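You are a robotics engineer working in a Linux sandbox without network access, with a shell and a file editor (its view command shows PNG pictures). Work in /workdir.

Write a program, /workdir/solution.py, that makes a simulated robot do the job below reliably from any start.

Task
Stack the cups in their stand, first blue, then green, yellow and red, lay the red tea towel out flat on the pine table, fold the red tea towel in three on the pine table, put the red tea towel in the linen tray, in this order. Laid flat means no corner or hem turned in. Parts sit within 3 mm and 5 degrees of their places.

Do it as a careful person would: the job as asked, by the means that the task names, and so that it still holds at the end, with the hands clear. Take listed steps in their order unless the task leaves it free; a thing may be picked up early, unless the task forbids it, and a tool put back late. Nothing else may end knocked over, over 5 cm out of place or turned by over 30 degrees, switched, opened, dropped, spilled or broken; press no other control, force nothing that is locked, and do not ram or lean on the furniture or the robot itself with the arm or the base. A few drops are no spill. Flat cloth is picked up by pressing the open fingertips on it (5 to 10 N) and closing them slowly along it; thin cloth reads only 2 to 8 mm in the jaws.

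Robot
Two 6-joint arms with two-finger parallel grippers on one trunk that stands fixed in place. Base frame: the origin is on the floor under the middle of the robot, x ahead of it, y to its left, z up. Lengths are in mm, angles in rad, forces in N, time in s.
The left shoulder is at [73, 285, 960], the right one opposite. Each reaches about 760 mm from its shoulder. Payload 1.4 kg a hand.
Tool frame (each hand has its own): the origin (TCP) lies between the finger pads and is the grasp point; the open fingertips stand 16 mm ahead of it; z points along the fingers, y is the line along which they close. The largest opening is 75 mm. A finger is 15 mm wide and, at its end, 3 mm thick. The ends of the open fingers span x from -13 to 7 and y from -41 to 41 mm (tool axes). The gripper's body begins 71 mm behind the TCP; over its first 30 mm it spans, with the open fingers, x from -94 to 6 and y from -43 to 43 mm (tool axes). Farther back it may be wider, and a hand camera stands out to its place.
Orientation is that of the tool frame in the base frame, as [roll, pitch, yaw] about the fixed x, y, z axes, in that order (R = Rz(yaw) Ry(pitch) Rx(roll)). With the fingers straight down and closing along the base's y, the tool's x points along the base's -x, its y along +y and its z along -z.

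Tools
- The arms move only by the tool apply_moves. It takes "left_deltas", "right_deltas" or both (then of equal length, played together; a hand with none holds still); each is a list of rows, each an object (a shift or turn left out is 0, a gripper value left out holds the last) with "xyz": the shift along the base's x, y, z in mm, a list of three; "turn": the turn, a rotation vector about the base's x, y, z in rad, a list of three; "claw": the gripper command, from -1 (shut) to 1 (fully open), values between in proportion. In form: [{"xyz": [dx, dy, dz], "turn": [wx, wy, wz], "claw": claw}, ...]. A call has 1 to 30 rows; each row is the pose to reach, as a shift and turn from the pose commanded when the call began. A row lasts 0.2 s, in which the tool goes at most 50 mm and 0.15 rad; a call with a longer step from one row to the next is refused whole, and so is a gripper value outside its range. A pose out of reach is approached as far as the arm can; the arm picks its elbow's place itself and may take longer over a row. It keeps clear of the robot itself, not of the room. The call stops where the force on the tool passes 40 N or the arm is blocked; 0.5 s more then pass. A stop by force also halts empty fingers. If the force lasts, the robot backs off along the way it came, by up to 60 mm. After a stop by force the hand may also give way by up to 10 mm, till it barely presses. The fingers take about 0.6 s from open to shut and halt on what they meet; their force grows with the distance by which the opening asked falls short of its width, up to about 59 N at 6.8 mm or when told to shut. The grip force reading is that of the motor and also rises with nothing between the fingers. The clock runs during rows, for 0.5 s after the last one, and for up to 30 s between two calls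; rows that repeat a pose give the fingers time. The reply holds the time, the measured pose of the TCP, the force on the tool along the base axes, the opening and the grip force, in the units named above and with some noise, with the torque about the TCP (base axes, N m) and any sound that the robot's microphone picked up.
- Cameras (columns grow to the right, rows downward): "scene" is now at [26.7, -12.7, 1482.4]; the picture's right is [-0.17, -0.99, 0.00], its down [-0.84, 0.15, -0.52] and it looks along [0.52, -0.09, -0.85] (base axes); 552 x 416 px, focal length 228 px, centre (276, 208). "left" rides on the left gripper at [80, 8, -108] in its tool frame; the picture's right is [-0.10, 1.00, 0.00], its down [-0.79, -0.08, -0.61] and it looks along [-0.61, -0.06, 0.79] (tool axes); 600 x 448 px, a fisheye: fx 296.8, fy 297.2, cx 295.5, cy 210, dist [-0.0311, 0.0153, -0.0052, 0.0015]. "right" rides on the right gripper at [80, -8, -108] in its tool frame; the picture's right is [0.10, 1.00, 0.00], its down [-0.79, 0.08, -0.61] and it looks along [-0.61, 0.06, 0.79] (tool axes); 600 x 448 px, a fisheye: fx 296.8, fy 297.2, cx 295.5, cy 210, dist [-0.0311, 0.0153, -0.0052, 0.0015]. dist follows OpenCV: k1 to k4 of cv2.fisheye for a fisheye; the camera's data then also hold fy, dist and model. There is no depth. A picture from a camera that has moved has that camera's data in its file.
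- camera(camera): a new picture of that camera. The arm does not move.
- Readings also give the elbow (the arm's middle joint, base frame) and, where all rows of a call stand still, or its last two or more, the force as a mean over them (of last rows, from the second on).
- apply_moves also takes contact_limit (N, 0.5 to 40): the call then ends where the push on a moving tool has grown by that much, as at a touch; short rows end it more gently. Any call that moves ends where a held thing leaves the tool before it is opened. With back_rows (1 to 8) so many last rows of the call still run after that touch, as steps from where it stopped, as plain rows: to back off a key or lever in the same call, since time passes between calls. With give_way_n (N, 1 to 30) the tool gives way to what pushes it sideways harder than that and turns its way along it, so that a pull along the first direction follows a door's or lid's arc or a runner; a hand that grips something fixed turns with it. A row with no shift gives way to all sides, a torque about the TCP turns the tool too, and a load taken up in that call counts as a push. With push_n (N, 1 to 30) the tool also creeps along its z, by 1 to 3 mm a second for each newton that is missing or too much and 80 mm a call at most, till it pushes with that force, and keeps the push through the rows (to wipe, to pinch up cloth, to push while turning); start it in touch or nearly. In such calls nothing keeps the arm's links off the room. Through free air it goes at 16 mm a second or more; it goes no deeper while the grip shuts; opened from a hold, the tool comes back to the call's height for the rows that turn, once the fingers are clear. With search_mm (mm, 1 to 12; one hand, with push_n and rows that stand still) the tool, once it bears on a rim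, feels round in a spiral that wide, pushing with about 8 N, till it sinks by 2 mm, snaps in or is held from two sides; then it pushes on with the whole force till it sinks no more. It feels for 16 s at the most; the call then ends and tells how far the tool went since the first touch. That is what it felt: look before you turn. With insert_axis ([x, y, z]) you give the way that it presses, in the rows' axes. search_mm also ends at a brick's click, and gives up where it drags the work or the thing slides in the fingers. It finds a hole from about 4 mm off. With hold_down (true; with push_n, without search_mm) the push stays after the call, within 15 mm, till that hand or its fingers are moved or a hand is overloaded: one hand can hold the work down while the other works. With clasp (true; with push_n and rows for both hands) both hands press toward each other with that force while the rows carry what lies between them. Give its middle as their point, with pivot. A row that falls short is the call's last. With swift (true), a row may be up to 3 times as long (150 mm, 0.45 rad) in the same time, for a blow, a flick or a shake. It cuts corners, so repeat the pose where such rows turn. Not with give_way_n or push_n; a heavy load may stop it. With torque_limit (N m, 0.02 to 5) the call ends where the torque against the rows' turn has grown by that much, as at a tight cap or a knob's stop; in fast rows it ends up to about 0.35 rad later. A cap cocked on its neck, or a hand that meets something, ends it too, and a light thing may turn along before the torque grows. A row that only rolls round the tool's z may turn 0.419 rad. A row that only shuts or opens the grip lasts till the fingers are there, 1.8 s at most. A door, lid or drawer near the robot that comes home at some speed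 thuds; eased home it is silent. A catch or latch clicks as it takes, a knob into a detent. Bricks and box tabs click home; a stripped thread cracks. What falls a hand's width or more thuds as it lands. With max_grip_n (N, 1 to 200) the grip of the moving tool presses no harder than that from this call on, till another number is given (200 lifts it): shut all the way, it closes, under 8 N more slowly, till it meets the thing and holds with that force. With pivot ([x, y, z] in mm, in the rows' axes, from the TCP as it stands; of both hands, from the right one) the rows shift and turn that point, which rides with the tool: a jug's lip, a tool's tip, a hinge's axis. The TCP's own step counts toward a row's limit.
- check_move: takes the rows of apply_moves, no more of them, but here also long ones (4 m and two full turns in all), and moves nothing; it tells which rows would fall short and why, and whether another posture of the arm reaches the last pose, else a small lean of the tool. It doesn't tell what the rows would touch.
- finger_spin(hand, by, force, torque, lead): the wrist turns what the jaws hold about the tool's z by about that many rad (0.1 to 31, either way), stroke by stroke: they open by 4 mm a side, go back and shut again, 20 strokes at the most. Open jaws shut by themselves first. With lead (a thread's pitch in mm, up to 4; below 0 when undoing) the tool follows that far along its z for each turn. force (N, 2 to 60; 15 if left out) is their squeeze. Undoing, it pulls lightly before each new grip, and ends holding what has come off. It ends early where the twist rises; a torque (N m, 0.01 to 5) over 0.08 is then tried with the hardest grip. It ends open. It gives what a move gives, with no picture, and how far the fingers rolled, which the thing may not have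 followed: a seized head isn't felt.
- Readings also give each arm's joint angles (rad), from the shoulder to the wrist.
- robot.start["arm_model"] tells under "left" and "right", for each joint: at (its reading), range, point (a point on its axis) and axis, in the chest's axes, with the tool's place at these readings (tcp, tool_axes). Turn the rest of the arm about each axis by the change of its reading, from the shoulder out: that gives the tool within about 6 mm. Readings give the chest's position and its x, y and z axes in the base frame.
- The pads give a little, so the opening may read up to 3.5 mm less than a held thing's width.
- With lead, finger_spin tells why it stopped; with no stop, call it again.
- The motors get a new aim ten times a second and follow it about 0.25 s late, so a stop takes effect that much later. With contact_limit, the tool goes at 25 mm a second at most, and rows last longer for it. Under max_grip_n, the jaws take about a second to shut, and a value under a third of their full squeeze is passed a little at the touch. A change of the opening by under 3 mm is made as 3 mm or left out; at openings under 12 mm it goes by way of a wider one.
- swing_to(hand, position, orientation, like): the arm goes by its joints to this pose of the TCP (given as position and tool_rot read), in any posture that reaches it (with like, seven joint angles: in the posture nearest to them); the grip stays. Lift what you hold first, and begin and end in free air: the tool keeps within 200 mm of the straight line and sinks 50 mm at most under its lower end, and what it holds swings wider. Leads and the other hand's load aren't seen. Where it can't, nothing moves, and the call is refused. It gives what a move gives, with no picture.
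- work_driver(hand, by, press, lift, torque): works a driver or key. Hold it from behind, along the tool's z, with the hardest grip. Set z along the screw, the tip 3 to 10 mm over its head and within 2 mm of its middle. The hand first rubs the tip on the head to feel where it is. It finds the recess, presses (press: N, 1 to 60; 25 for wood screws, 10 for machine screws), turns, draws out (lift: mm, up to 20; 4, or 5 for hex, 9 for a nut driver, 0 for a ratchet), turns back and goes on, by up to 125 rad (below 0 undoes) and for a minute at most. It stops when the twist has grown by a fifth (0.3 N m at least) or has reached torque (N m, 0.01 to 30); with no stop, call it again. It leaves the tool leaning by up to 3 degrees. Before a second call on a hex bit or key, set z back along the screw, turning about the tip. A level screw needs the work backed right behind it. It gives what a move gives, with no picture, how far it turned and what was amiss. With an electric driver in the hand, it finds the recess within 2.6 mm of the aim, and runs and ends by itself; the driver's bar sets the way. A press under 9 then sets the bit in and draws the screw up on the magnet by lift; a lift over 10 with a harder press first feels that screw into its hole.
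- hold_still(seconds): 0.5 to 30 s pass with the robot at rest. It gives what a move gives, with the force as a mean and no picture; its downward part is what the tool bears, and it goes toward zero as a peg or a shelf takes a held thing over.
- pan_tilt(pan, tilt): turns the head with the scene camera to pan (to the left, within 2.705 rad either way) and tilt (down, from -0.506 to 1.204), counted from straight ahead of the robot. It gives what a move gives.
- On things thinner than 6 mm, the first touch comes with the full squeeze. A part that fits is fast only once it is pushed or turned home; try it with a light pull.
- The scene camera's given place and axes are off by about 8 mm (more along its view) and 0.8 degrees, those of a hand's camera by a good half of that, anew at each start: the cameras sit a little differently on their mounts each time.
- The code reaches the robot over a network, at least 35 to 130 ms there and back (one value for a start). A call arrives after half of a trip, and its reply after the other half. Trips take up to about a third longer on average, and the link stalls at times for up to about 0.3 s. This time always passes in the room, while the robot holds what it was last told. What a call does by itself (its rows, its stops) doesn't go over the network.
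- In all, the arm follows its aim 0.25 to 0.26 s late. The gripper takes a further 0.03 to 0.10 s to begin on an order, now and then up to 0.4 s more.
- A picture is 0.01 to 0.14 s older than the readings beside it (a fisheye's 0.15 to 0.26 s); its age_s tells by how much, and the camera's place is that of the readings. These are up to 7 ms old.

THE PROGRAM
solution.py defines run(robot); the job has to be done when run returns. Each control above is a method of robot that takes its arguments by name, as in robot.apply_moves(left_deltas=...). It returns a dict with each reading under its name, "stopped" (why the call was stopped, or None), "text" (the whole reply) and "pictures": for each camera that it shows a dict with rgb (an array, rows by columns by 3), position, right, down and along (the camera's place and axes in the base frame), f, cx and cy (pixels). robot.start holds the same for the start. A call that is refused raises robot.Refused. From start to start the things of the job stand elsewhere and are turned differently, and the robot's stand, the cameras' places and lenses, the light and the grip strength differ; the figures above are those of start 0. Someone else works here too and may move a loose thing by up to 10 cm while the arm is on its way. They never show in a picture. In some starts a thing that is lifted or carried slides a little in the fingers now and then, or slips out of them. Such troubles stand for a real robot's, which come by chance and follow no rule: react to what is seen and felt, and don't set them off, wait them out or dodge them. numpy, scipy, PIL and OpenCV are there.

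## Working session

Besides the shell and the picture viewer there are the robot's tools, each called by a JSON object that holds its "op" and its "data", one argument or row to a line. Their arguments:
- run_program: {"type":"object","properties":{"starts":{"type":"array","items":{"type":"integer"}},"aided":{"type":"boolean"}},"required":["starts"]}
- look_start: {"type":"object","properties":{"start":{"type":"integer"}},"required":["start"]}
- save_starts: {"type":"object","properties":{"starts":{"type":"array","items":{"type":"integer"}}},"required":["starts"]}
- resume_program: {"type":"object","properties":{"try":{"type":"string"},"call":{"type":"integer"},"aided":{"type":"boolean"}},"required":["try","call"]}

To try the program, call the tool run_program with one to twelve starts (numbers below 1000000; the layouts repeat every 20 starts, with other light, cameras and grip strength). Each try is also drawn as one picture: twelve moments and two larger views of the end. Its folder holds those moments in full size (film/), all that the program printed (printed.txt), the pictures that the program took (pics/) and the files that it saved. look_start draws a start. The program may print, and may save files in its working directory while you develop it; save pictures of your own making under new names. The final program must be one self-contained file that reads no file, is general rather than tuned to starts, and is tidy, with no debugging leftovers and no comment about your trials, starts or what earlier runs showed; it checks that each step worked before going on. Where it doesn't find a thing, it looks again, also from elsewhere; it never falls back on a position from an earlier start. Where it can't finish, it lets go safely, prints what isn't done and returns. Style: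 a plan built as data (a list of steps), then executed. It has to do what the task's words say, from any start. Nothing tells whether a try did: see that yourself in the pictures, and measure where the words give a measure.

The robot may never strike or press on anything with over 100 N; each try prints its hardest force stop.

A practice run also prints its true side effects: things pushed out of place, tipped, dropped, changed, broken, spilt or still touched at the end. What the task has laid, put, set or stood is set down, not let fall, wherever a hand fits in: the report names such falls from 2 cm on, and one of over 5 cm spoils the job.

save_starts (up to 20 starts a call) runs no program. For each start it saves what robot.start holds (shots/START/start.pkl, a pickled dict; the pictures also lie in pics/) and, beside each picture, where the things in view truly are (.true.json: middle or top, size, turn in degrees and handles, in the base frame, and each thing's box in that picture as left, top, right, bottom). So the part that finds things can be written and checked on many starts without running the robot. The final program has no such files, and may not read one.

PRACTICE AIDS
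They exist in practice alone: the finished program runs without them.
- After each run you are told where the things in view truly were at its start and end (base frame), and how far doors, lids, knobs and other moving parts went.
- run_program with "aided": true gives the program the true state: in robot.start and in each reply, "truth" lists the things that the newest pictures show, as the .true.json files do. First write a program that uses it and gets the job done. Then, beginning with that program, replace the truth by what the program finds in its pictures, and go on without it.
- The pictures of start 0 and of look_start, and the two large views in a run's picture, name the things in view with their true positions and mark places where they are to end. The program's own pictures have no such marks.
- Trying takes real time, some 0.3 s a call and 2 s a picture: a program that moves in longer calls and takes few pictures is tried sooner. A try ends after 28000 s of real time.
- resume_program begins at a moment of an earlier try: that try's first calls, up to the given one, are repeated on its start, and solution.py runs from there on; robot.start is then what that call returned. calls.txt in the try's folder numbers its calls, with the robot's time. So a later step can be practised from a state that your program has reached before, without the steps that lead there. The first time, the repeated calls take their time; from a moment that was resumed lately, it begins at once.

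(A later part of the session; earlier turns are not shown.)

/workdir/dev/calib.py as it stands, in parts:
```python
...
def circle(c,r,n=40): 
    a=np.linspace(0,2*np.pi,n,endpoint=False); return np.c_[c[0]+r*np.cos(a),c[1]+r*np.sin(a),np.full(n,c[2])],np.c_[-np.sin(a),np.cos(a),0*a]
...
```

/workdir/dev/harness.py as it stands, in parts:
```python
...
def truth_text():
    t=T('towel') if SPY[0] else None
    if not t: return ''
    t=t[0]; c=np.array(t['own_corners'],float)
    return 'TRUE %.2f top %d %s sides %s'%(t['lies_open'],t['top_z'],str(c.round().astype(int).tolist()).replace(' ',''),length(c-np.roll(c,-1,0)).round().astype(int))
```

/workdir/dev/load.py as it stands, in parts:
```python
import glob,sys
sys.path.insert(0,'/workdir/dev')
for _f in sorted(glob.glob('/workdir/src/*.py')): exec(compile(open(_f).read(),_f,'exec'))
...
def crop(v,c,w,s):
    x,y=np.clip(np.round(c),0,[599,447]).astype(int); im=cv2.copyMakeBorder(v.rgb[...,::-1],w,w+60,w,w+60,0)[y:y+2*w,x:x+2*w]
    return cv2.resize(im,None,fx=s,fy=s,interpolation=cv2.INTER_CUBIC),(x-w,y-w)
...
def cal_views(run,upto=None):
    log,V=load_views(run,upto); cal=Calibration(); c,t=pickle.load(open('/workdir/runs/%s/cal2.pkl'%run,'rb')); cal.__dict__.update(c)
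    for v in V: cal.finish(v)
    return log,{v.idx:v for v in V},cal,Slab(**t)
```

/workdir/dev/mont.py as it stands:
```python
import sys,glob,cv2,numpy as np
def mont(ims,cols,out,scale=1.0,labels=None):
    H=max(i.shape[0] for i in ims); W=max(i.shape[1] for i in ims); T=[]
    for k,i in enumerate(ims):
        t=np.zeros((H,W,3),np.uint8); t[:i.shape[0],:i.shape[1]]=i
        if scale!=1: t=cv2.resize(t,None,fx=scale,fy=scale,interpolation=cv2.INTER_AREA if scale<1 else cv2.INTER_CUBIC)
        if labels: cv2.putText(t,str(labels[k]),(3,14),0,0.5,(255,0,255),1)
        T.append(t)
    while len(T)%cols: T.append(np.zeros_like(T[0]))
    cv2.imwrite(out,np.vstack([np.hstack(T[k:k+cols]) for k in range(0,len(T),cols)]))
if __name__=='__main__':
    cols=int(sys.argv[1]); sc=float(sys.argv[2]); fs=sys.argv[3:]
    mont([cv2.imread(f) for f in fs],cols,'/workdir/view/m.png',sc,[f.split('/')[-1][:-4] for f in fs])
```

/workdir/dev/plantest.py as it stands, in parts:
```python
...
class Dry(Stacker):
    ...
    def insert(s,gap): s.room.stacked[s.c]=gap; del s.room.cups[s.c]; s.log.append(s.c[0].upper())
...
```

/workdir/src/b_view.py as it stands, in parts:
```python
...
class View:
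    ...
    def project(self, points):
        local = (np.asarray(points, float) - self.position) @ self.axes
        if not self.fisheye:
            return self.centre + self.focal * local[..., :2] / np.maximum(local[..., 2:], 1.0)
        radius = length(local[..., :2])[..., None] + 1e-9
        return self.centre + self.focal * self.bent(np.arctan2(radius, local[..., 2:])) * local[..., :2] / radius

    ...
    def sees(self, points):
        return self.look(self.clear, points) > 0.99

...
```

```bash
cd /workdir; cat src/d_things.py
```

```text
# ---------------------------------------------------------------- cups, stand, board and tray

CUP_CHROMA = {"blue": (-0.29, -0.5), "green": (-0.63, 0.63), "yellow": (0.3, 1.6), "red": (1.1, 0.25)}
NEUTRAL_CHROMA = np.array([0.12, 0.25])
CUP_RADIUS, CUP_HEIGHT, CUP_PITCH, HANDLE_TUBE = 27.0, 46.0, 39.0, 2.7
HANDLE_LINE = np.array([[r, 0, z] for r, z in ((29, 38.5), (33, 38.5), (37, 38.2), (41, 36.5), (43.5, 33), (44.3, 29),
                                               (44.3, 25), (43.5, 21.5), (41, 18.3), (37, 16.8), (33, 16.5), (29, 16.5))])
STAND_RADIUS, STAND_FLOOR, STAND_HEIGHT, WIRE_RADIUS = 40.0, 6.0, 151.0, 2.0
WIRE_PROFILE = ((6.0, 32.0), (135.0, 32.0), (151.0, 36.5))
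BOARD_HALF, BOARD_TOP = np.array([95.0, 90.0]), TABLE_Z + 8
TRAY_HALF, TRAY_FLOOR, TRAY_TOP = np.array([175.0, 100.0]), TABLE_Z + 6, TABLE_Z + 35


def first(findings):
    return next(filter(None, findings), None)


def rings(profile, count=48):
    """Points on a surface of revolution given as (radius, height) pairs."""
    angles = np.linspace(0, 2 * np.pi, count, endpoint=False)
    return np.vstack([np.c_[r * np.cos(angles), r * np.sin(angles), np.full(count, z)] for r, z in profile])


CUP_BODY = rings(((21.5, 0), (22.8, 1.3), (26, 7), (26.6, 8.5), (26.6, 45), (25.7, 46)))
CUP_MOUTH = rings(((24.3, 45.2),))
HANDLE_TURNS = deg(np.arange(0, 360, 2))
STAND_DISC = rings(((39.5, 0), (40, 1), (40, 4), (38, 6)))
TRAY_HULL = np.vstack([rings(((12, 2), (12, 34)), 16) + corner for corner in box((163, -163), (88, -88), [0])])


def wire_points(heights):
    """Points of the stand's four wires at the given heights, in the stand's axes."""
    radii = np.interp(heights, *np.transpose(WIRE_PROFILE))
    return np.array([heading(np.pi / 4 + k * np.pi / 2) * radii[:, None] + UP * heights[:, None] for k in range(4)])


@dataclass
class Body:
    """A cup or the stand: the middle of its foot and its axes. A cup's x points to its handle,
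    the stand's x to a gap between two wires. match is the share of its outline that was seen."""
    position: np.ndarray
    axes: np.ndarray = field(default_factory=lambda: np.eye(3))
    match: float = 0.0

    def world(self, points):
        return self.position + np.asarray(points, float) @ self.axes.T

    def local(self, points):
        return (points - self.position) @ self.axes

    @property
    def yaw(self):
        return bearing(self.axes[:, 0])

    @property
    def tilt(self):
        return float(np.arccos(np.clip(self.axes[2, 2], -1, 1)))


@dataclass
class Cup(Body):
    """votes holds, for each of HANDLE_TURNS about the cup's axis, the evidence that the handle is there."""
    votes: np.ndarray = field(default_factory=lambda: np.zeros(len(HANDLE_TURNS)))

    def voted(self, scores):
        """The cup turned to its handle, with new evidence added to the faded old."""
        votes = self.votes / max(self.votes.max() / 0.6, 1) + ndimage.gaussian_filter1d(scores, 1.5, mode="wrap")
        best = votes.argmax()
        return replace(self, axes=self.axes @ rot_z(HANDLE_TURNS[best]), votes=np.roll(votes, -best))

    @property
    def sure(self):
        return self.votes[0] - self.votes[np.abs(wrap(HANDLE_TURNS)) > deg(30)].max() > 0.15


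@derived
def colour_score(view, colour):
    """Per pixel, from 0 to 1: how much it looks like the glaze of that cup."""
    target = np.array(CUP_CHROMA[colour]) - NEUTRAL_CHROMA
    along, across = np.moveaxis((view.chroma - NEUTRAL_CHROMA) @ np.array([target, [target[1], -target[0]]]).T, 2, 0)
    return ramp((along - np.abs(across)) / (target @ target), 0.1, 0.7)


def redness(view):
    return view.chroma[..., 0] - view.chroma[..., 1]


@derived
def greyness(view):
    """Per pixel, 1 on grey things and 0 on the pine top or anything more colourful."""
    grid = Slab(np.array([500.0, 0.0]), 0.0, np.array([200.0, 450.0]), TABLE_Z).grid(12.0)
    strength = length(view.chroma - [0.03, 0.06]).astype(np.float32)
    seen = view.look(strength, grid[view.sees(grid)])
    wood = np.clip(np.median(seen), 0.2, 0.45) if len(seen) > 50 else 0.37
    return 1 - ramp(strength / wood, 0.3, 0.95)


def plan_of(views, image_of, grid, heights):
    """Plan view of the table: at each cell the least score over the heights, averaged over the views."""
    total, weight = 0, 1e-3
    for view in views:
        layers = [np.dstack([grid[..., :2], np.full(grid.shape[:2], z)]) for z in heights]
        seen = np.all([view.sees(layer) for layer in layers], 0) * unit(view.position - grid)[..., 2] ** 2
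        total = total + seen * np.min([view.look(image_of(view), layer) for layer in layers], 0)
        weight = weight + seen
    return total / weight, weight > 0.05


def find_spots(plan, grid, inner, gap, outer):
    """Up to three cells where a disc of high scores stands out from the ring round it, the clearest first."""
    step = length(grid[1, 0] - grid[0, 0])
    span = np.arange(-int(outer / step), int(outer / step) + 1) * step
    radius = np.hypot(*np.meshgrid(span, span))
    disc, ring = radius <= inner, (radius >= gap) & (radius <= outer)
    contrast = cv2.filter2D(plan.astype(np.float32), -1, (disc / disc.sum() - ring / ring.sum()).astype(np.float32))
    peaks = (contrast > 0.15) & (contrast == ndimage.maximum_filter(contrast, len(span) // 2))
    return grid[peaks][np.argsort(-contrast[peaks])][:3]


def outline(view, points, count):
    """Evenly spaced world points on the outline of a convex body, their pixels and outward normals."""
    pixels = view.project(points)
    order = cv2.convexHull(pixels.astype(np.float32), returnPoints=False).ravel()
    order = np.r_[order, order[0]]
    sides = np.diff(pixels[order], axis=0)
    way = np.r_[0, np.cumsum(length(sides))]
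    spots = (np.arange(count) + 0.5) * way[-1] / count
    found = np.array([np.interp(spots, way, points[order, k]) for k in range(3)]).T
    tangents = unit(sides[np.searchsorted(way, spots) - 1])
    return found, view.project(found), np.c_[tangents[:, 1], -tangents[:, 0]]


def probe(pixels, normals, reach):
    offsets = np.arange(-reach, reach + 0.1, 0.25)
    return offsets, pixels[:, None] + offsets[:, None] * normals[:, None]


def outline_marks(view, image, clear, points, reach, least=0.25, count=72):
    """Where the image drops across a convex body's outline: world points, pixels found, normals."""
    found, pixels, normals = outline(view, points, count)
    offsets, probes = probe(pixels, normals, reach)
    width = (1.2 + reach / 8) * normals[:, None]
    drop = sample(image, probes - width) - sample(image, probes + width)
    drop *= (sample(clear, probes - width) > 0.99) * (sample(clear, probes + width) > 0.99)
    offset, strength = strongest_step(drop, offsets)
    keep = (strength > least) & (sample(clear, pixels) > 0.99)
    return found[keep], (pixels + offset[:, None] * normals)[keep], normals[keep], (sample(clear, pixels) > 0.99).sum()


def fit_body(prior, spread, views, marks_of, reaches=(7.0, 4.0, 2.0, 1.5), pivot=None):
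    """Moves a body till its model agrees with the marks found in the views.

    spread holds the prior's uncertainty along and about the body's own axes; reaches are in mm."""
    pivot = np.zeros(3) if pivot is None else pivot

    def moved(scaled):
        change = scaled * spread
        turn = rot(change[3:])
        return Body(prior.world(change[:3] + pivot - turn @ pivot), prior.axes @ turn)

    def misses(scaled, marks):
        body = moved(scaled)
        return np.concatenate([((v.project(body.world(points)) - pixels) * normals).sum(1)
                               for v, (points, pixels, normals) in zip(views, marks)])

    def residuals(scaled, marks, scale):
        miss = misses(scaled, marks)
        return np.r_[scaled, 0.7 * np.sign(miss) * np.sqrt(np.log1p((miss / scale) ** 2))]

    scaled = np.zeros(6)
    for reach in reaches:
        body, marks, possible = moved(scaled), [], 0
        for view in views:
            size = view.focal[0] / length(body.position - view.position)
            points, pixels, normals, count = marks_of(view, body, max(2.0, reach * size))
            marks.append((body.local(points), pixels, normals))
            possible += count
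        scaled = least_squares(residuals, scaled, args=(marks, max(0.7, reach / 3)), max_nfev=8).x
    body = moved(scaled)
    body.match = float((np.abs(misses(scaled, marks)) < max(1.5, 1.2 * size)).sum() / max(possible, 30))
    return body


@derived
def likeness(view, colour):
    """Per pixel, rising towards the colour of that cup; its steps show on any background."""
    return -length(view.chroma - CUP_CHROMA[colour])


def cup_marks(colour):
    """Marks on a cup's outline and on the edge of its shaded inside."""
    def marks(view, cup, reach):
        outer = outline_marks(view, likeness(view, colour), view.clear, cup.world(CUP_BODY), reach, 0.1, 48)
        if unit(view.position - cup.world(CUP_HEIGHT * UP)) @ cup.axes[:, 2] < 0.15:
            return outer
        inner = outline_marks(view, -view.light, view.clear, cup.world(CUP_MOUTH), min(reach, 5.0), 0.1)
        return [np.vstack(pair) for pair in zip(outer[:3], inner[:3])] + [outer[3] + inner[3]]
    return marks


def shift_to_mouth(cup, colour, view, doubt):
    """The cup moved level to where its mouth fits the picture best."""
    span = np.arange(-doubt, doubt + 0.1, 1.0)
    shifts = np.dstack(np.meshgrid(span, span, 0.0)).reshape(-1, 1, 3)

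    def on_ring(image, radius):
        return view.look(image, cup.world(rings(((radius, CUP_HEIGHT),), 32)) + shifts)

    glaze, like = colour_score(view, colour), likeness(view, colour)
    step = np.clip(on_ring(view.light, 25.5) - on_ring(view.light, 21.5), -0.1, 0.3)
    step += 0.5 * np.clip(on_ring(like, 25.0) - on_ring(like, 30.0), -0.1, 0.3) + 0.2 * on_ring(glaze, 21.5)
    best = (step * on_ring(view.clear, 25.0)).mean(1).argmax()
    return Body(cup.position + shifts[best, 0], cup.axes)


def handle_scores(cup, view):
    """For each turn of the cup, how well its handle would lie on a thin strip in the picture:
    one of the wall's colour beside the cup, or one of any shade in front of it."""
    size = view.focal[0] / length(cup.position - view.position)
    line = np.array([HANDLE_LINE[1:-1] @ rot_z(turn).T for turn in HANDLE_TURNS])
    points = cup.world(line).reshape(-1, 3)
    tangents = unit(np.gradient(line, axis=1) @ cup.axes.T).reshape(-1, 3)
    pixels, normals = view.normals(points, np.stack([tangents, tangents], 1))
    image = blur(view.features(), 0.3 + 0.5 * size)
    body = view.cover(cup.world(CUP_BODY))
    wall = body & ~view.cover(cup.world(CUP_MOUTH), 2)
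    glaze = np.median(image[wall if wall.sum() > 20 else body], 0)
    middle, left, right = (sample(image, pixels + side * (1.3 * HANDLE_TUBE * size + 1.5) * normals) for side in (0, 1, -1))
    ridge, way = middle - (left + right) / 2, glaze - (left + right) / 2
    beside = ((ridge * unit(way)).sum(1) - 0.3 * np.abs(((left - right) * unit(way)).sum(1))) / np.maximum(length(way), 0.25)
    before = 10 * length(ridge) - 3 * length(left - right)
    is_beside = sample(view.clear * ~view.cover(cup.world(CUP_BODY), int(1 + size)), pixels)
    is_before = sample(view.clear * ndimage.binary_erosion(wall, np.ones((3, 3))), pixels)
    is_before *= cup.local(points)[:, :2] @ cup.local(view.position)[:2] > 0
    scores = is_beside * (np.clip(beside, 0, 0.7) - 0.17) + 0.5 * is_before * (np.clip(before, 0, 0.7) - 0.25)
    return scores.reshape(line.shape[:2]).mean(1) * min(size, 2.0)


def fit_cup(cup, colour, view, doubt, tilt=0.06):
    """A cup's pose in one view, searched round the given one; its turn is kept."""
    cup = shift_to_mouth(cup, colour, view, doubt)
    spread = np.r_[4.0, 4.0, 3.0, tilt, tilt, 1e-4]
    return fit_body(cup, spread, [view], cup_marks(colour), (3.0, 2.0, 1.5), CUP_HEIGHT * UP)


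def cup_at(spot, colour, views):
    """The cup that the hands' views show near a spot, the nearest views counting most; or None."""
    rough = Body(at_height(spot, TABLE_Z + 3))
    views = [view for view in views if view.fisheye and view.sees(rough.world(CUP_BODY)).mean() > 0.8]
    fits = [fit_cup(rough, colour, view, 14.0) for view in views]
    weights = np.array([(300 / length(view.position - rough.position)) ** 4 for view in views])
    matches = np.array([fit.match for fit in fits])
    match = weights @ matches / (weights.sum() + 0.05)
    trace("cup_at", colour, spot, match, np.sort(matches).round(2).tolist())
    if match < 0.6:
        return None
    weights *= matches > 0.5
    mouth = np.average([fit.world(CUP_HEIGHT * UP) for fit in fits], 0, weights)
    axis = unit(np.average([fit.axes[:, 2] for fit in fits], 0, weights))
    cup = Cup(mouth - CUP_HEIGHT * axis, rot(np.cross(UP, axis)), match)
    return cup.voted(sum(handle_scores(fit, view) for view, fit in zip(views, fits) if fit.match > 0.5))


def cup_spots(colour, views, table, height=0.0):
    """Where a cup may be whose foot is so high above the table."""
    grid = table.grid(4.0, -30.0)
    plan, _ = plan_of(views, lambda view: colour_score(view, colour), grid, TABLE_Z + height + np.array([36, 48]))
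    return find_spots(plan, grid, 24, 38, 52)


def find_cup(colour, views, table):
    """A cup anywhere on the table, if need be only as a spot of its colour; or None."""
    spots = cup_spots(colour, views, table)
    return first(cup_at(spot, colour, views) for spot in spots) or first(Cup(spot + 3 * UP) for spot in spots)


def shows_cup(views, colour, place, least=0.6):
    """Whether the mouth of a cup at that place has its colour, in those views that take it in."""
    mouth = place + rings(((14, CUP_HEIGHT), (21, CUP_HEIGHT)), 12)
    fills = [view.look(colour_score(view, colour), mouth[view.sees(mouth)]).mean()
             for view in views if view.sees(mouth).mean() > 0.3]
    trace("fill", colour, [round(float(f), 2) for f in fills])
    return bool(np.median(fills) > least) if fills else None


def seat_height(storey):
    return STAND_FLOOR + CUP_PITCH * storey


def shows_walls(views, colours, place):
    """Whether there is a tinge of these colours, one above the other, on a pile at that place."""
    def tinge(view, storey, colour):
        toward = CUP_RADIUS * unit(level(view.position - place))
        wall = [place + toward @ rot_z(turn) + (seat_height(storey) + z) * UP
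                for turn, z in product((-0.5, 0, 0.5), (6, 16, 26, 36, 46))]
        return np.percentile(view.look(colour_score(view, colour), np.array(wall)), 80)

    trace("tinge", place, [round(float(max(tinge(view, *cup) for view in views)), 2) for cup in enumerate(colours)])
    return all(max(tinge(view, *cup) for view in views) > 0.1 for cup in enumerate(colours))


@derived
def thin_things(view):
    """Per pixel, from 0 to 1: how much it stands out from the broad background, as a wire does."""
    off = blur(np.log(view.rgb + np.float32(8)) - np.log(cv2.medianBlur(view.rgb, 25) + np.float32(8)), 0.7)
    contrast = np.abs(off.mean(2)) + 1.5 * np.abs(off[..., 0] - off[..., 2])
    return ramp(cv2.morphologyEx(contrast, cv2.MORPH_CLOSE, np.ones((1, 3))), 0.05, 0.3)


def wire_scores(view, stands, clear):
    """For each candidate pose of the stand, how well its wires lie on thin things in the picture."""
    wires = wire_points(np.arange(18.0, STAND_HEIGHT, 5.0)).reshape(-1, 3)
    points = np.array([stand.world(wires) for stand in stands])
    aside = unit(np.cross(stands[0].position - view.position, UP))
    pixel = length(stands[0].position - view.position) / view.focal[0]
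    thin = thin_things(view)
    on = np.mean([view.look(thin, points + share * WIRE_RADIUS * aside) for share in (-0.6, 0, 0.6)], 0)
    off = np.minimum(*[view.look(thin, points + side * (WIRE_RADIUS + 2 * pixel) * aside) for side in (1, -1)])
    return ((on - off) * view.look(clear, points)).mean(1)


def clear_of(view, hidden):
    """1 where a picture shows neither the hand nor any of the convex point sets."""
    clear = view.clear.copy()
    for points in hidden:
        clear[view.cover(points, 3)] = 0
    return clear


def fit_wires(stand, views, hidden, shifts, turns):
    """The stand moved by the best of the shifts (in its own axes) and turns."""
    changes = list(product(shifts, turns))
    stands = [Body(stand.world(shift), stand.axes @ rot_z(turn)) for shift, turn in changes]
    scores = sum(wire_scores(view, stands, clear_of(view, hidden)) for view in views) / len(views)
    weights = np.exp((scores - scores.max()) / 0.006)
    best = stands[scores.argmax()]
    weights *= [abs(wrap(other.yaw - best.yaw)) < 0.15 for other in stands]
    turn = np.average([wrap(other.yaw - best.yaw) for other in stands], 0, weights)
    return Body(np.average([other.position for other in stands], 0, weights), best.axes @ rot_z(turn), scores.max())


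def fit_disc(stand, view, hidden):
    """The stand's place by the rim of its grey disc."""
    clear = clear_of(view, hidden)

    def marks(view, body, reach):
        return outline_marks(view, greyness(view), clear, body.world(STAND_DISC), reach)

    return fit_body(stand, np.r_[6.0, 6.0, 2.0, 1e-4, 1e-4, 1e-4], [view], marks, (15.0, 6.0, 3.0, 2.0))


def stand_spots(views, table, colours):
    """Where the stand may be: under the pile of these cups or, without any, at a grey disc."""
    if colours:
        spots = cup_spots(colours[-1], views, table, seat_height(len(colours) - 1))
        return [spot for spot in spots if shows_walls(views, colours[:-1], spot)]
    grid = table.grid(3.0, 8.0)
    plan, seen = plan_of(views, greyness, grid, [TABLE_Z + STAND_FLOOR])
    return find_spots(plan * seen, grid, 38, 45, 60)


def stand_at(spot, views, hidden, storeys):
    """The stand that the hands' views show near a spot, with so many cups in it; or None."""
    rough = Body(at_height(spot, TABLE_Z))
    views = [view for view in views if view.fisheye and view.sees(rough.world(STAND_DISC)).mean() > 0.7]
    views = sorted(views, key=lambda view: length(view.position - rough.position))[:5]
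    pile = [rough.world(CUP_BODY + seat_height(storey) * UP) for storey in range(storeys)]
    fits = [fit_disc(rough, view, hidden + pile) for view in views]
    trace("stand_at", spot, *fits)
    if not fits or np.median([fit.match for fit in fits]) < 0.4:
        return None
    turns = deg(np.arange(0, 90, 1.5))
    scores = sum(wire_scores(view, [Body(fit.position, rot_z(turn)) for turn in turns], clear_of(view, hidden))
                 for view, fit in zip(views, fits))
    turn = turns[ndimage.gaussian_filter1d(scores, 1.5, mode="wrap").argmax()]
    return Body(np.median([fit.position for fit in fits], 0), rot_z(turn), np.median([fit.match for fit in fits]))


def find_stand(views, table, hidden, colours):
    """The stand anywhere on the table, or None."""
    return first(stand_at(spot, views, hidden, len(colours)) for spot in stand_spots(views, table, colours))


def find_slab(view, image, table, half, top):
    """The board or the tray: the rectangle of its size that the image fills best."""
    grid = table.grid(4.0, -40.0)
    plan = view.look(image, np.dstack([grid[..., :2], np.full(grid.shape[:2], top)])) * (table.outside(grid) < -6)
    span = np.arange(-55, 56) * 4.0
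    cells = np.dstack(np.meshgrid(span, span, 0.0, indexing="ij"))
    best = (-np.inf, None)
    for yaw in deg(np.arange(-90, 90, 2)):
        outside = Slab(np.zeros(2), yaw, half, top).outside(cells)
        inner, ring = (outside < 0) & (outside > -25), (outside > 0) & (outside < 20)
        contrast = cv2.filter2D(plan.astype(np.float32), -1, (inner / inner.sum() - ring / ring.sum()).astype(np.float32))
        index = np.unravel_index(contrast.argmax(), contrast.shape)
        if contrast[index] > best[0]:
            best = (contrast[index], Slab(grid[index][:2], table.yaw + yaw, half, top))
    return best[1] if best[0] > 0.25 else None


def find_board(view, table):
    return find_slab(view, greyness(view), table, BOARD_HALF, BOARD_TOP)


def find_tray(view, table, least=0.4):
    """The tray is darker than the pine round it, and brown; None if its outline is not clear."""
    grid = table.grid(8.0, 10.0)
    dark = ramp(np.percentile(view.look(view.light, grid), 60) - view.light, 0.2, 0.55)
    brown = 1 - ramp(length(view.chroma - [0.48, 0.49]), 0.25, 0.4)
    tray = find_slab(view, dark * brown, table, TRAY_HALF, (TRAY_FLOOR + TRAY_TOP) / 2)
    if tray is None:
        return None
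    clear = view.clear * (redness(view) < 0.3)

    def marks(view, body, reach):
        return outline_marks(view, -view.light, clear, body.world(TRAY_HULL), reach, 0.15, 120)

    body = Body(at_height(tray.centre, TABLE_Z), rot_z(tray.yaw))
    body = fit_body(body, np.r_[10.0, 10.0, 1e-4, 1e-4, 1e-4, 0.05], [view], marks, (22.0, 14.0, 8.0))
    clearly = body.match * view.sees(body.world(TRAY_HULL)).mean() > least
    return Slab(body.position[:2], body.yaw, TRAY_HALF, TRAY_TOP) if clearly else None
```

```bash
cd /workdir; python3 - <<'EOF'
import sys; sys.path.insert(0,'dev')
from load import *
log,V,cal,table=cal_views('031_start103',set(range(125,182)))
print(sorted(V))
ims=[]
for i in (129,141,144,147,150,153,158,180):
    if i in V:
        v=V[i]; c=v.project(np.array([390,-200,765.])); im,o=crop(v,c,60,3); ims.append(im)
for i,v in V.items():
    if i>136 and i<160 and v.sees(np.array([[390,-200,765.]])).all(): 
        c=v.project(np.array([390,-200,765.])); im,o=crop(v,c,60,3); ims.append(im)
mont(ims,5,'view/m.png',0.8)
for t in V[158].truth: 
    if 'cup' in t['name']: print(t)
for i in range(131,138): print(i,log[i][0],{k:log[i][2].get(k) for k in ('right_position','right_opening','sound','stopped')}, log[i][2]['text'][-200:] if i in(135,136) else '')
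EOF
```

```text
[125, 127, 129, 141, 142, 144, 145, 147, 148, 150, 151, 153, 154, 156, 157, 158, 159, 161, 162, 164, 165, 167, 168, 170, 171, 173, 174, 176, 177, 178, 180]
{'name': 'wire cup stand', 'centre': [587.0, -213.0, 815.0], 'size': [80.0, 80.0, 151.0], 'yaw': 6.0, 'tilt': 0, 'foot_top_z': [740.0, 891.0]}
{'name': 'stacking cup', 'centre': [578.0, -214.0, 769.0], 'size': [74.0, 54.0, 46.0], 'yaw': -175.0, 'tilt': 0, 'foot_top_z': [746.0, 792.0]}
{'name': 'stacking cup', 'centre': [397.0, -206.0, 761.0], 'size': [74.0, 54.0, 46.0], 'yaw': -40.0, 'tilt': 90, 'foot_top_z': [718.0, 805.0]}
{'name': 'stacking cup', 'centre': [400.0, -338.0, 771.0], 'size': [74.0, 54.0, 46.0], 'yaw': -163.0, 'tilt': 0, 'foot_top_z': [748.0, 794.0]}
{'name': 'stacking cup', 'centre': [342.0, -465.0, 766.0], 'size': [74.0, 54.0, 46.0], 'yaw': -150.0, 'tilt': 13, 'foot_top_z': [734.0, 798.0]}
131 apply_moves {'right_position': [330.9, -171.7, 777.6], 'right_opening': 36.0, 'sound': None, 'stopped': None} 
132 apply_moves {'right_position': [331.5, -169.1, 779.6], 'right_opening': 36.0, 'sound': None, 'stopped': None} 
133 apply_moves {'right_position': [331.6, -168.9, 779.7], 'right_opening': 5.0, 'sound': None, 'stopped': None} 
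134 apply_moves {'right_position': [331.5, -169.4, 809.4], 'right_opening': 5.0, 'sound': None, 'stopped': None} 
135 apply_moves {'right_position': [329.8, -169.6, 915.7], 'right_opening': 0.0, 'sound': None, 'stopped': 'stopped in row 5 (right hand): the held thing left the tool; the commanded pose is now the measured one'} 
chest axes: [[1.0, 0.0, 0.0], [0.0, 1.0, 0.0], [0.0, 0.0, 1.0]]
head pan, tilt: [-0.002, 1.019]
stopped in row 5 (right hand): the held thing left the tool; the commanded pose is now the measured one
136 swing_to {'right_position': [329.8, -169.8, 915.5], 'right_opening': 0.0, 'sound': None, 'stopped': None} .0, 2.639, 0.019, 0.838, -0.524]
right_elbow: [-4.8, -307.9, 1210.1]
chest position: [-0.1, -0.1, 960.0]
chest axes: [[1.0, 0.0, 0.0], [0.0, 1.0, 0.0], [0.0, 0.0, 1.0]]
head pan, tilt: [-0.002, 1.019]
137 apply_moves {'right_position': [329.8, -169.9, 915.5], 'right_opening': 30.1, 'sound': None, 'stopped': None} 
```

View /workdir/view/m.png

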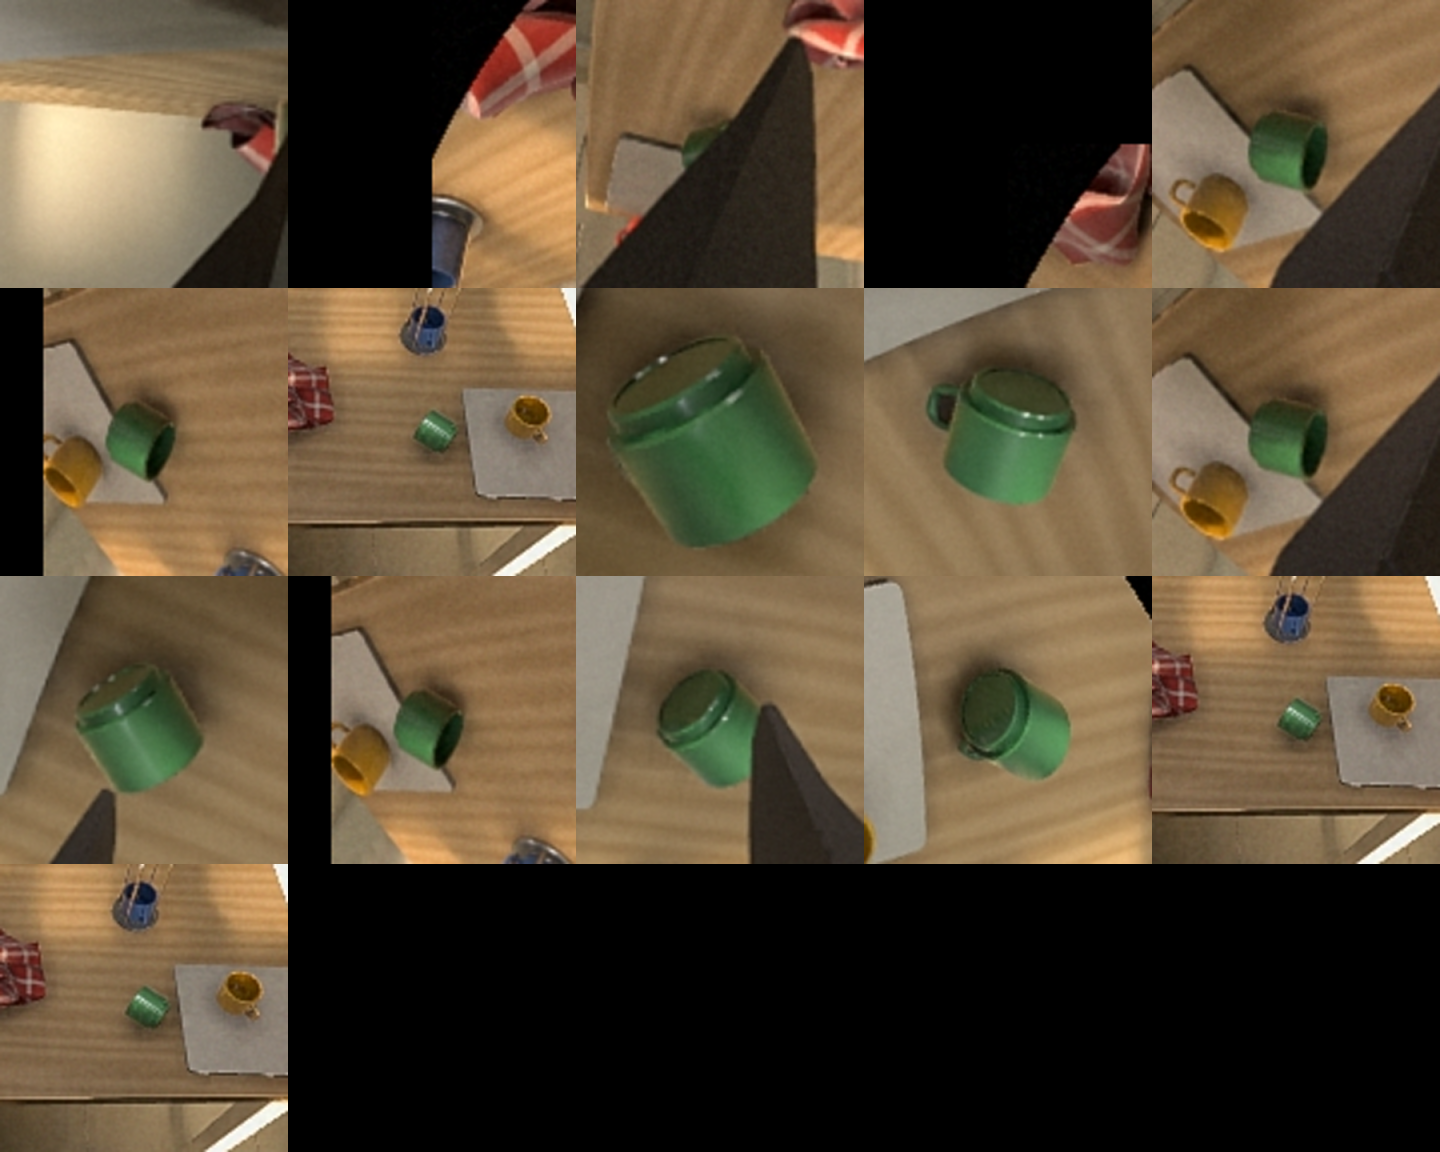

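```bash
cd /workdir; cat > dev/surv.py <<'EOF'
# surv.py RUN_startN first last [cols] : plan views of the scene pictures in that call range, with truth corners
import sys; sys.path.insert(0,'/workdir/dev')
from load import *
run=sys.argv[1]; a,b=int(sys.argv[2]),int(sys.argv[3]); cols=int(sys.argv[4]) if len(sys.argv)>4 else 5; sc=float(sys.argv[5]) if len(sys.argv)>5 else 1
log,V,cal,table=cal_views(run,set(range(a,b+1)))
ims=[];lab=[]
for i,v in V.items():
    if v.fisheye: continue
    ys=np.arange(480,-330,-2.); xs=np.arange(table.centre[0]+280,table.centre[0]-300,-2.)
    g=np.dstack([*np.meshgrid(xs,ys,indexing='ij'),np.full((len(xs),len(ys)),742.)]); px=v.project(g).astype(np.float32)
    im=cv2.remap(v.rgb[...,::-1],px[...,0],px[...,1],cv2.INTER_CUBIC).copy()
    t=[t for t in v.truth or [] if 'towel' in t['name']]; s=''
    if t:
        for k,c in enumerate(t[0]['own_corners']):
            p=(int((ys[0]-c[1])/2),int((xs[0]-c[0])/2)); cv2.circle(im,p,3,(255,255,0),1); cv2.putText(im,str(k),(p[0]+3,p[1]-3),0,0.4,(255,255,0),1)
        s=' %.2f'%t[0]['lies_open']
    ims.append(im); lab.append('%d%s'%(i,s))
mont(ims,cols,'/workdir/view/m.png',sc,lab)
EOF
python3 dev/surv.py 031_start104 257 599 4; grep -E "SURVEY|away|DIAG" runs/031_start104/trace.txt | cut -c1-220
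```

```text
257 431s SURVEY 0.19 [165.7 187.5] 192.04 79.36 lane 0.0 TRUE 0.20 top 808 [[496,87,741],[420,-32,741],[436,-106,757],[564,36,741]] sides [141  77 192  85]
269 462s SURVEY 0.27 [329.9 163. ] 161.12 88.94 lane 0.0 TRUE 0.28 top 793 [[446,-45,742],[461,-5,748],[583,33,743],[598,23,741]] sides [ 43 128  18 167]
279 490s SURVEY 0.3 [479.8 120.9] 144.59 163.92 lane 0.0 TRUE 0.25 top 948 [[617,-74,924],[504,47,741],[355,110,744],[536,-1,766]] sides [247 162 213 192]
292 511s DIAGONAL 490.84 TRUE 0.25 top 948 [[617,-74,923],[504,47,741],[355,110,744],[536,-1,766]] sides [246 162 213 191]
299 528s SURVEY 0.4 [225.  512.4] 197.37 110.81 lane 0.0 TRUE 0.43 top 787 [[422,-143,744],[490,260,774],[247,346,738],[447,136,744]] sides [410 260 290 280]
317 565s SURVEY 0.52 [310.5 285.7] 111.98 79.27 lane 0.0 TRUE 0.54 top 778 [[377,-124,762],[549,-112,741],[533,176,741],[294,103,749]] sides [174 288 250 242]
317 565s DO away
329 589s away 726.63 740.0 10.0 220.35
336 610s SURVEY 0.91 [443.3 300.8] 46.79 145.64 lane 0.0 TRUE 0.93 top 764 [[325,-164,751],[693,-102,741],[749,133,741],[306,124,741]] sides [373 242 443 289]
354 648s SURVEY 0.51 [261.4 296.1] 136.85 54.71 lane 0.0 TRUE 0.54 top 775 [[319,-113,746],[550,-148,745],[543,140,741],[326,124,744]] sides [234 288 218 237]
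354 648s DO away
365 670s away 726.63 740.0 10.0 217.38
372 691s SURVEY 0.91 [446.5 302.4] 26.09 147.25 lane 0.0 TRUE 0.94 top 751 [[298,-154,741],[730,-123,743],[725,165,741],[303,138,742]] sides [433 288 423 292]
390 729s SURVEY 0.53 [281.  299.9] 143.0 64.49 lane 0.0 TRUE 0.56 top 778 [[323,-120,747],[571,-121,742],[528,173,741],[323,141,757]] sides [248 297 208 261]
390 729s DO away
401 752s away 726.63 740.0 10.0 218.59
408 773s SURVEY 0.91 [443.8 303.4] 27.35 145.92 lane 0.0 TRUE 0.95 top 754 [[292,-153,743],[725,-132,743],[723,158,741],[303,138,741]] sides [434 290 420 291]
420 806s SURVEY 0.24 [244.7 216. ] 213.24 106.51 lane 0.0 TRUE 0.25 top 792 [[532,6,770],[518,-69,751],[462,40,754],[461,127,742]] sides [ 79 123  88 143]
430 834s SURVEY 0.37 [336.3 204. ] 167.39 92.17 lane 0.0 TRUE 0.24 top 967 [[488,-5,762],[621,-71,926],[633,-19,744],[481,62,741]] sides [221 190 172  71]
439 857s DIAGONAL 375.86 TRUE 0.24 top 966 [[488,-5,762],[621,-71,925],[633,-21,742],[481,62,741]] sides [220 190 173  71]
447 876s SURVEY 0.36 [448.5 158.4] 148.12 148.28 lane 0.0 TRUE 0.29 top 943 [[622,134,892],[468,-79,750],[369,10,741],[610,159,765]] sides [299 133 284 130]
457 899s DIAGONAL 409.62 TRUE 0.29 top 944 [[622,134,892],[468,-79,750],[369,10,741],[610,163,767]] sides [299 133 287 129]
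464 919s SURVEY 0.44 [237.  452.5] 192.97 77.54 lane 0.0 TRUE 0.46 top 786 [[264,218,741],[597,-1,758],[395,-140,741],[342,210,741]] sides [399 246 354  78]
501 986s SURVEY 0.33 [189.8 264.6] 149.74 33.27 lane 0.0 TRUE 0.36 top 774 [[546,106,741],[395,74,742],[414,-87,747],[494,-114,741]] sides [154 162  85 226]
519 1024s SURVEY 0.01 [19.6 84.5] 250.84 133.87 lane 0.0 TRUE 0.43 top 40 [[463,96,1],[401,160,1],[220,89,28],[325,-7,1]] sides [ 89 196 145 172]
549 1072s SURVEY 0.01 [19.  84.4] 250.74 133.83 lane 0.0 TRUE 0.43 top 40 [[463,96,1],[401,160,1],[220,89,28],[325,-7,1]] sides [ 89 196 145 172]
581 1123s SURVEY 0.01 [19.7 84.5] 251.12 134.09 lane 0.0 TRUE 0.43 top 40 [[463,96,1],[401,160,1],[220,89,28],[325,-7,1]] sides [ 89 196 145 172]
```

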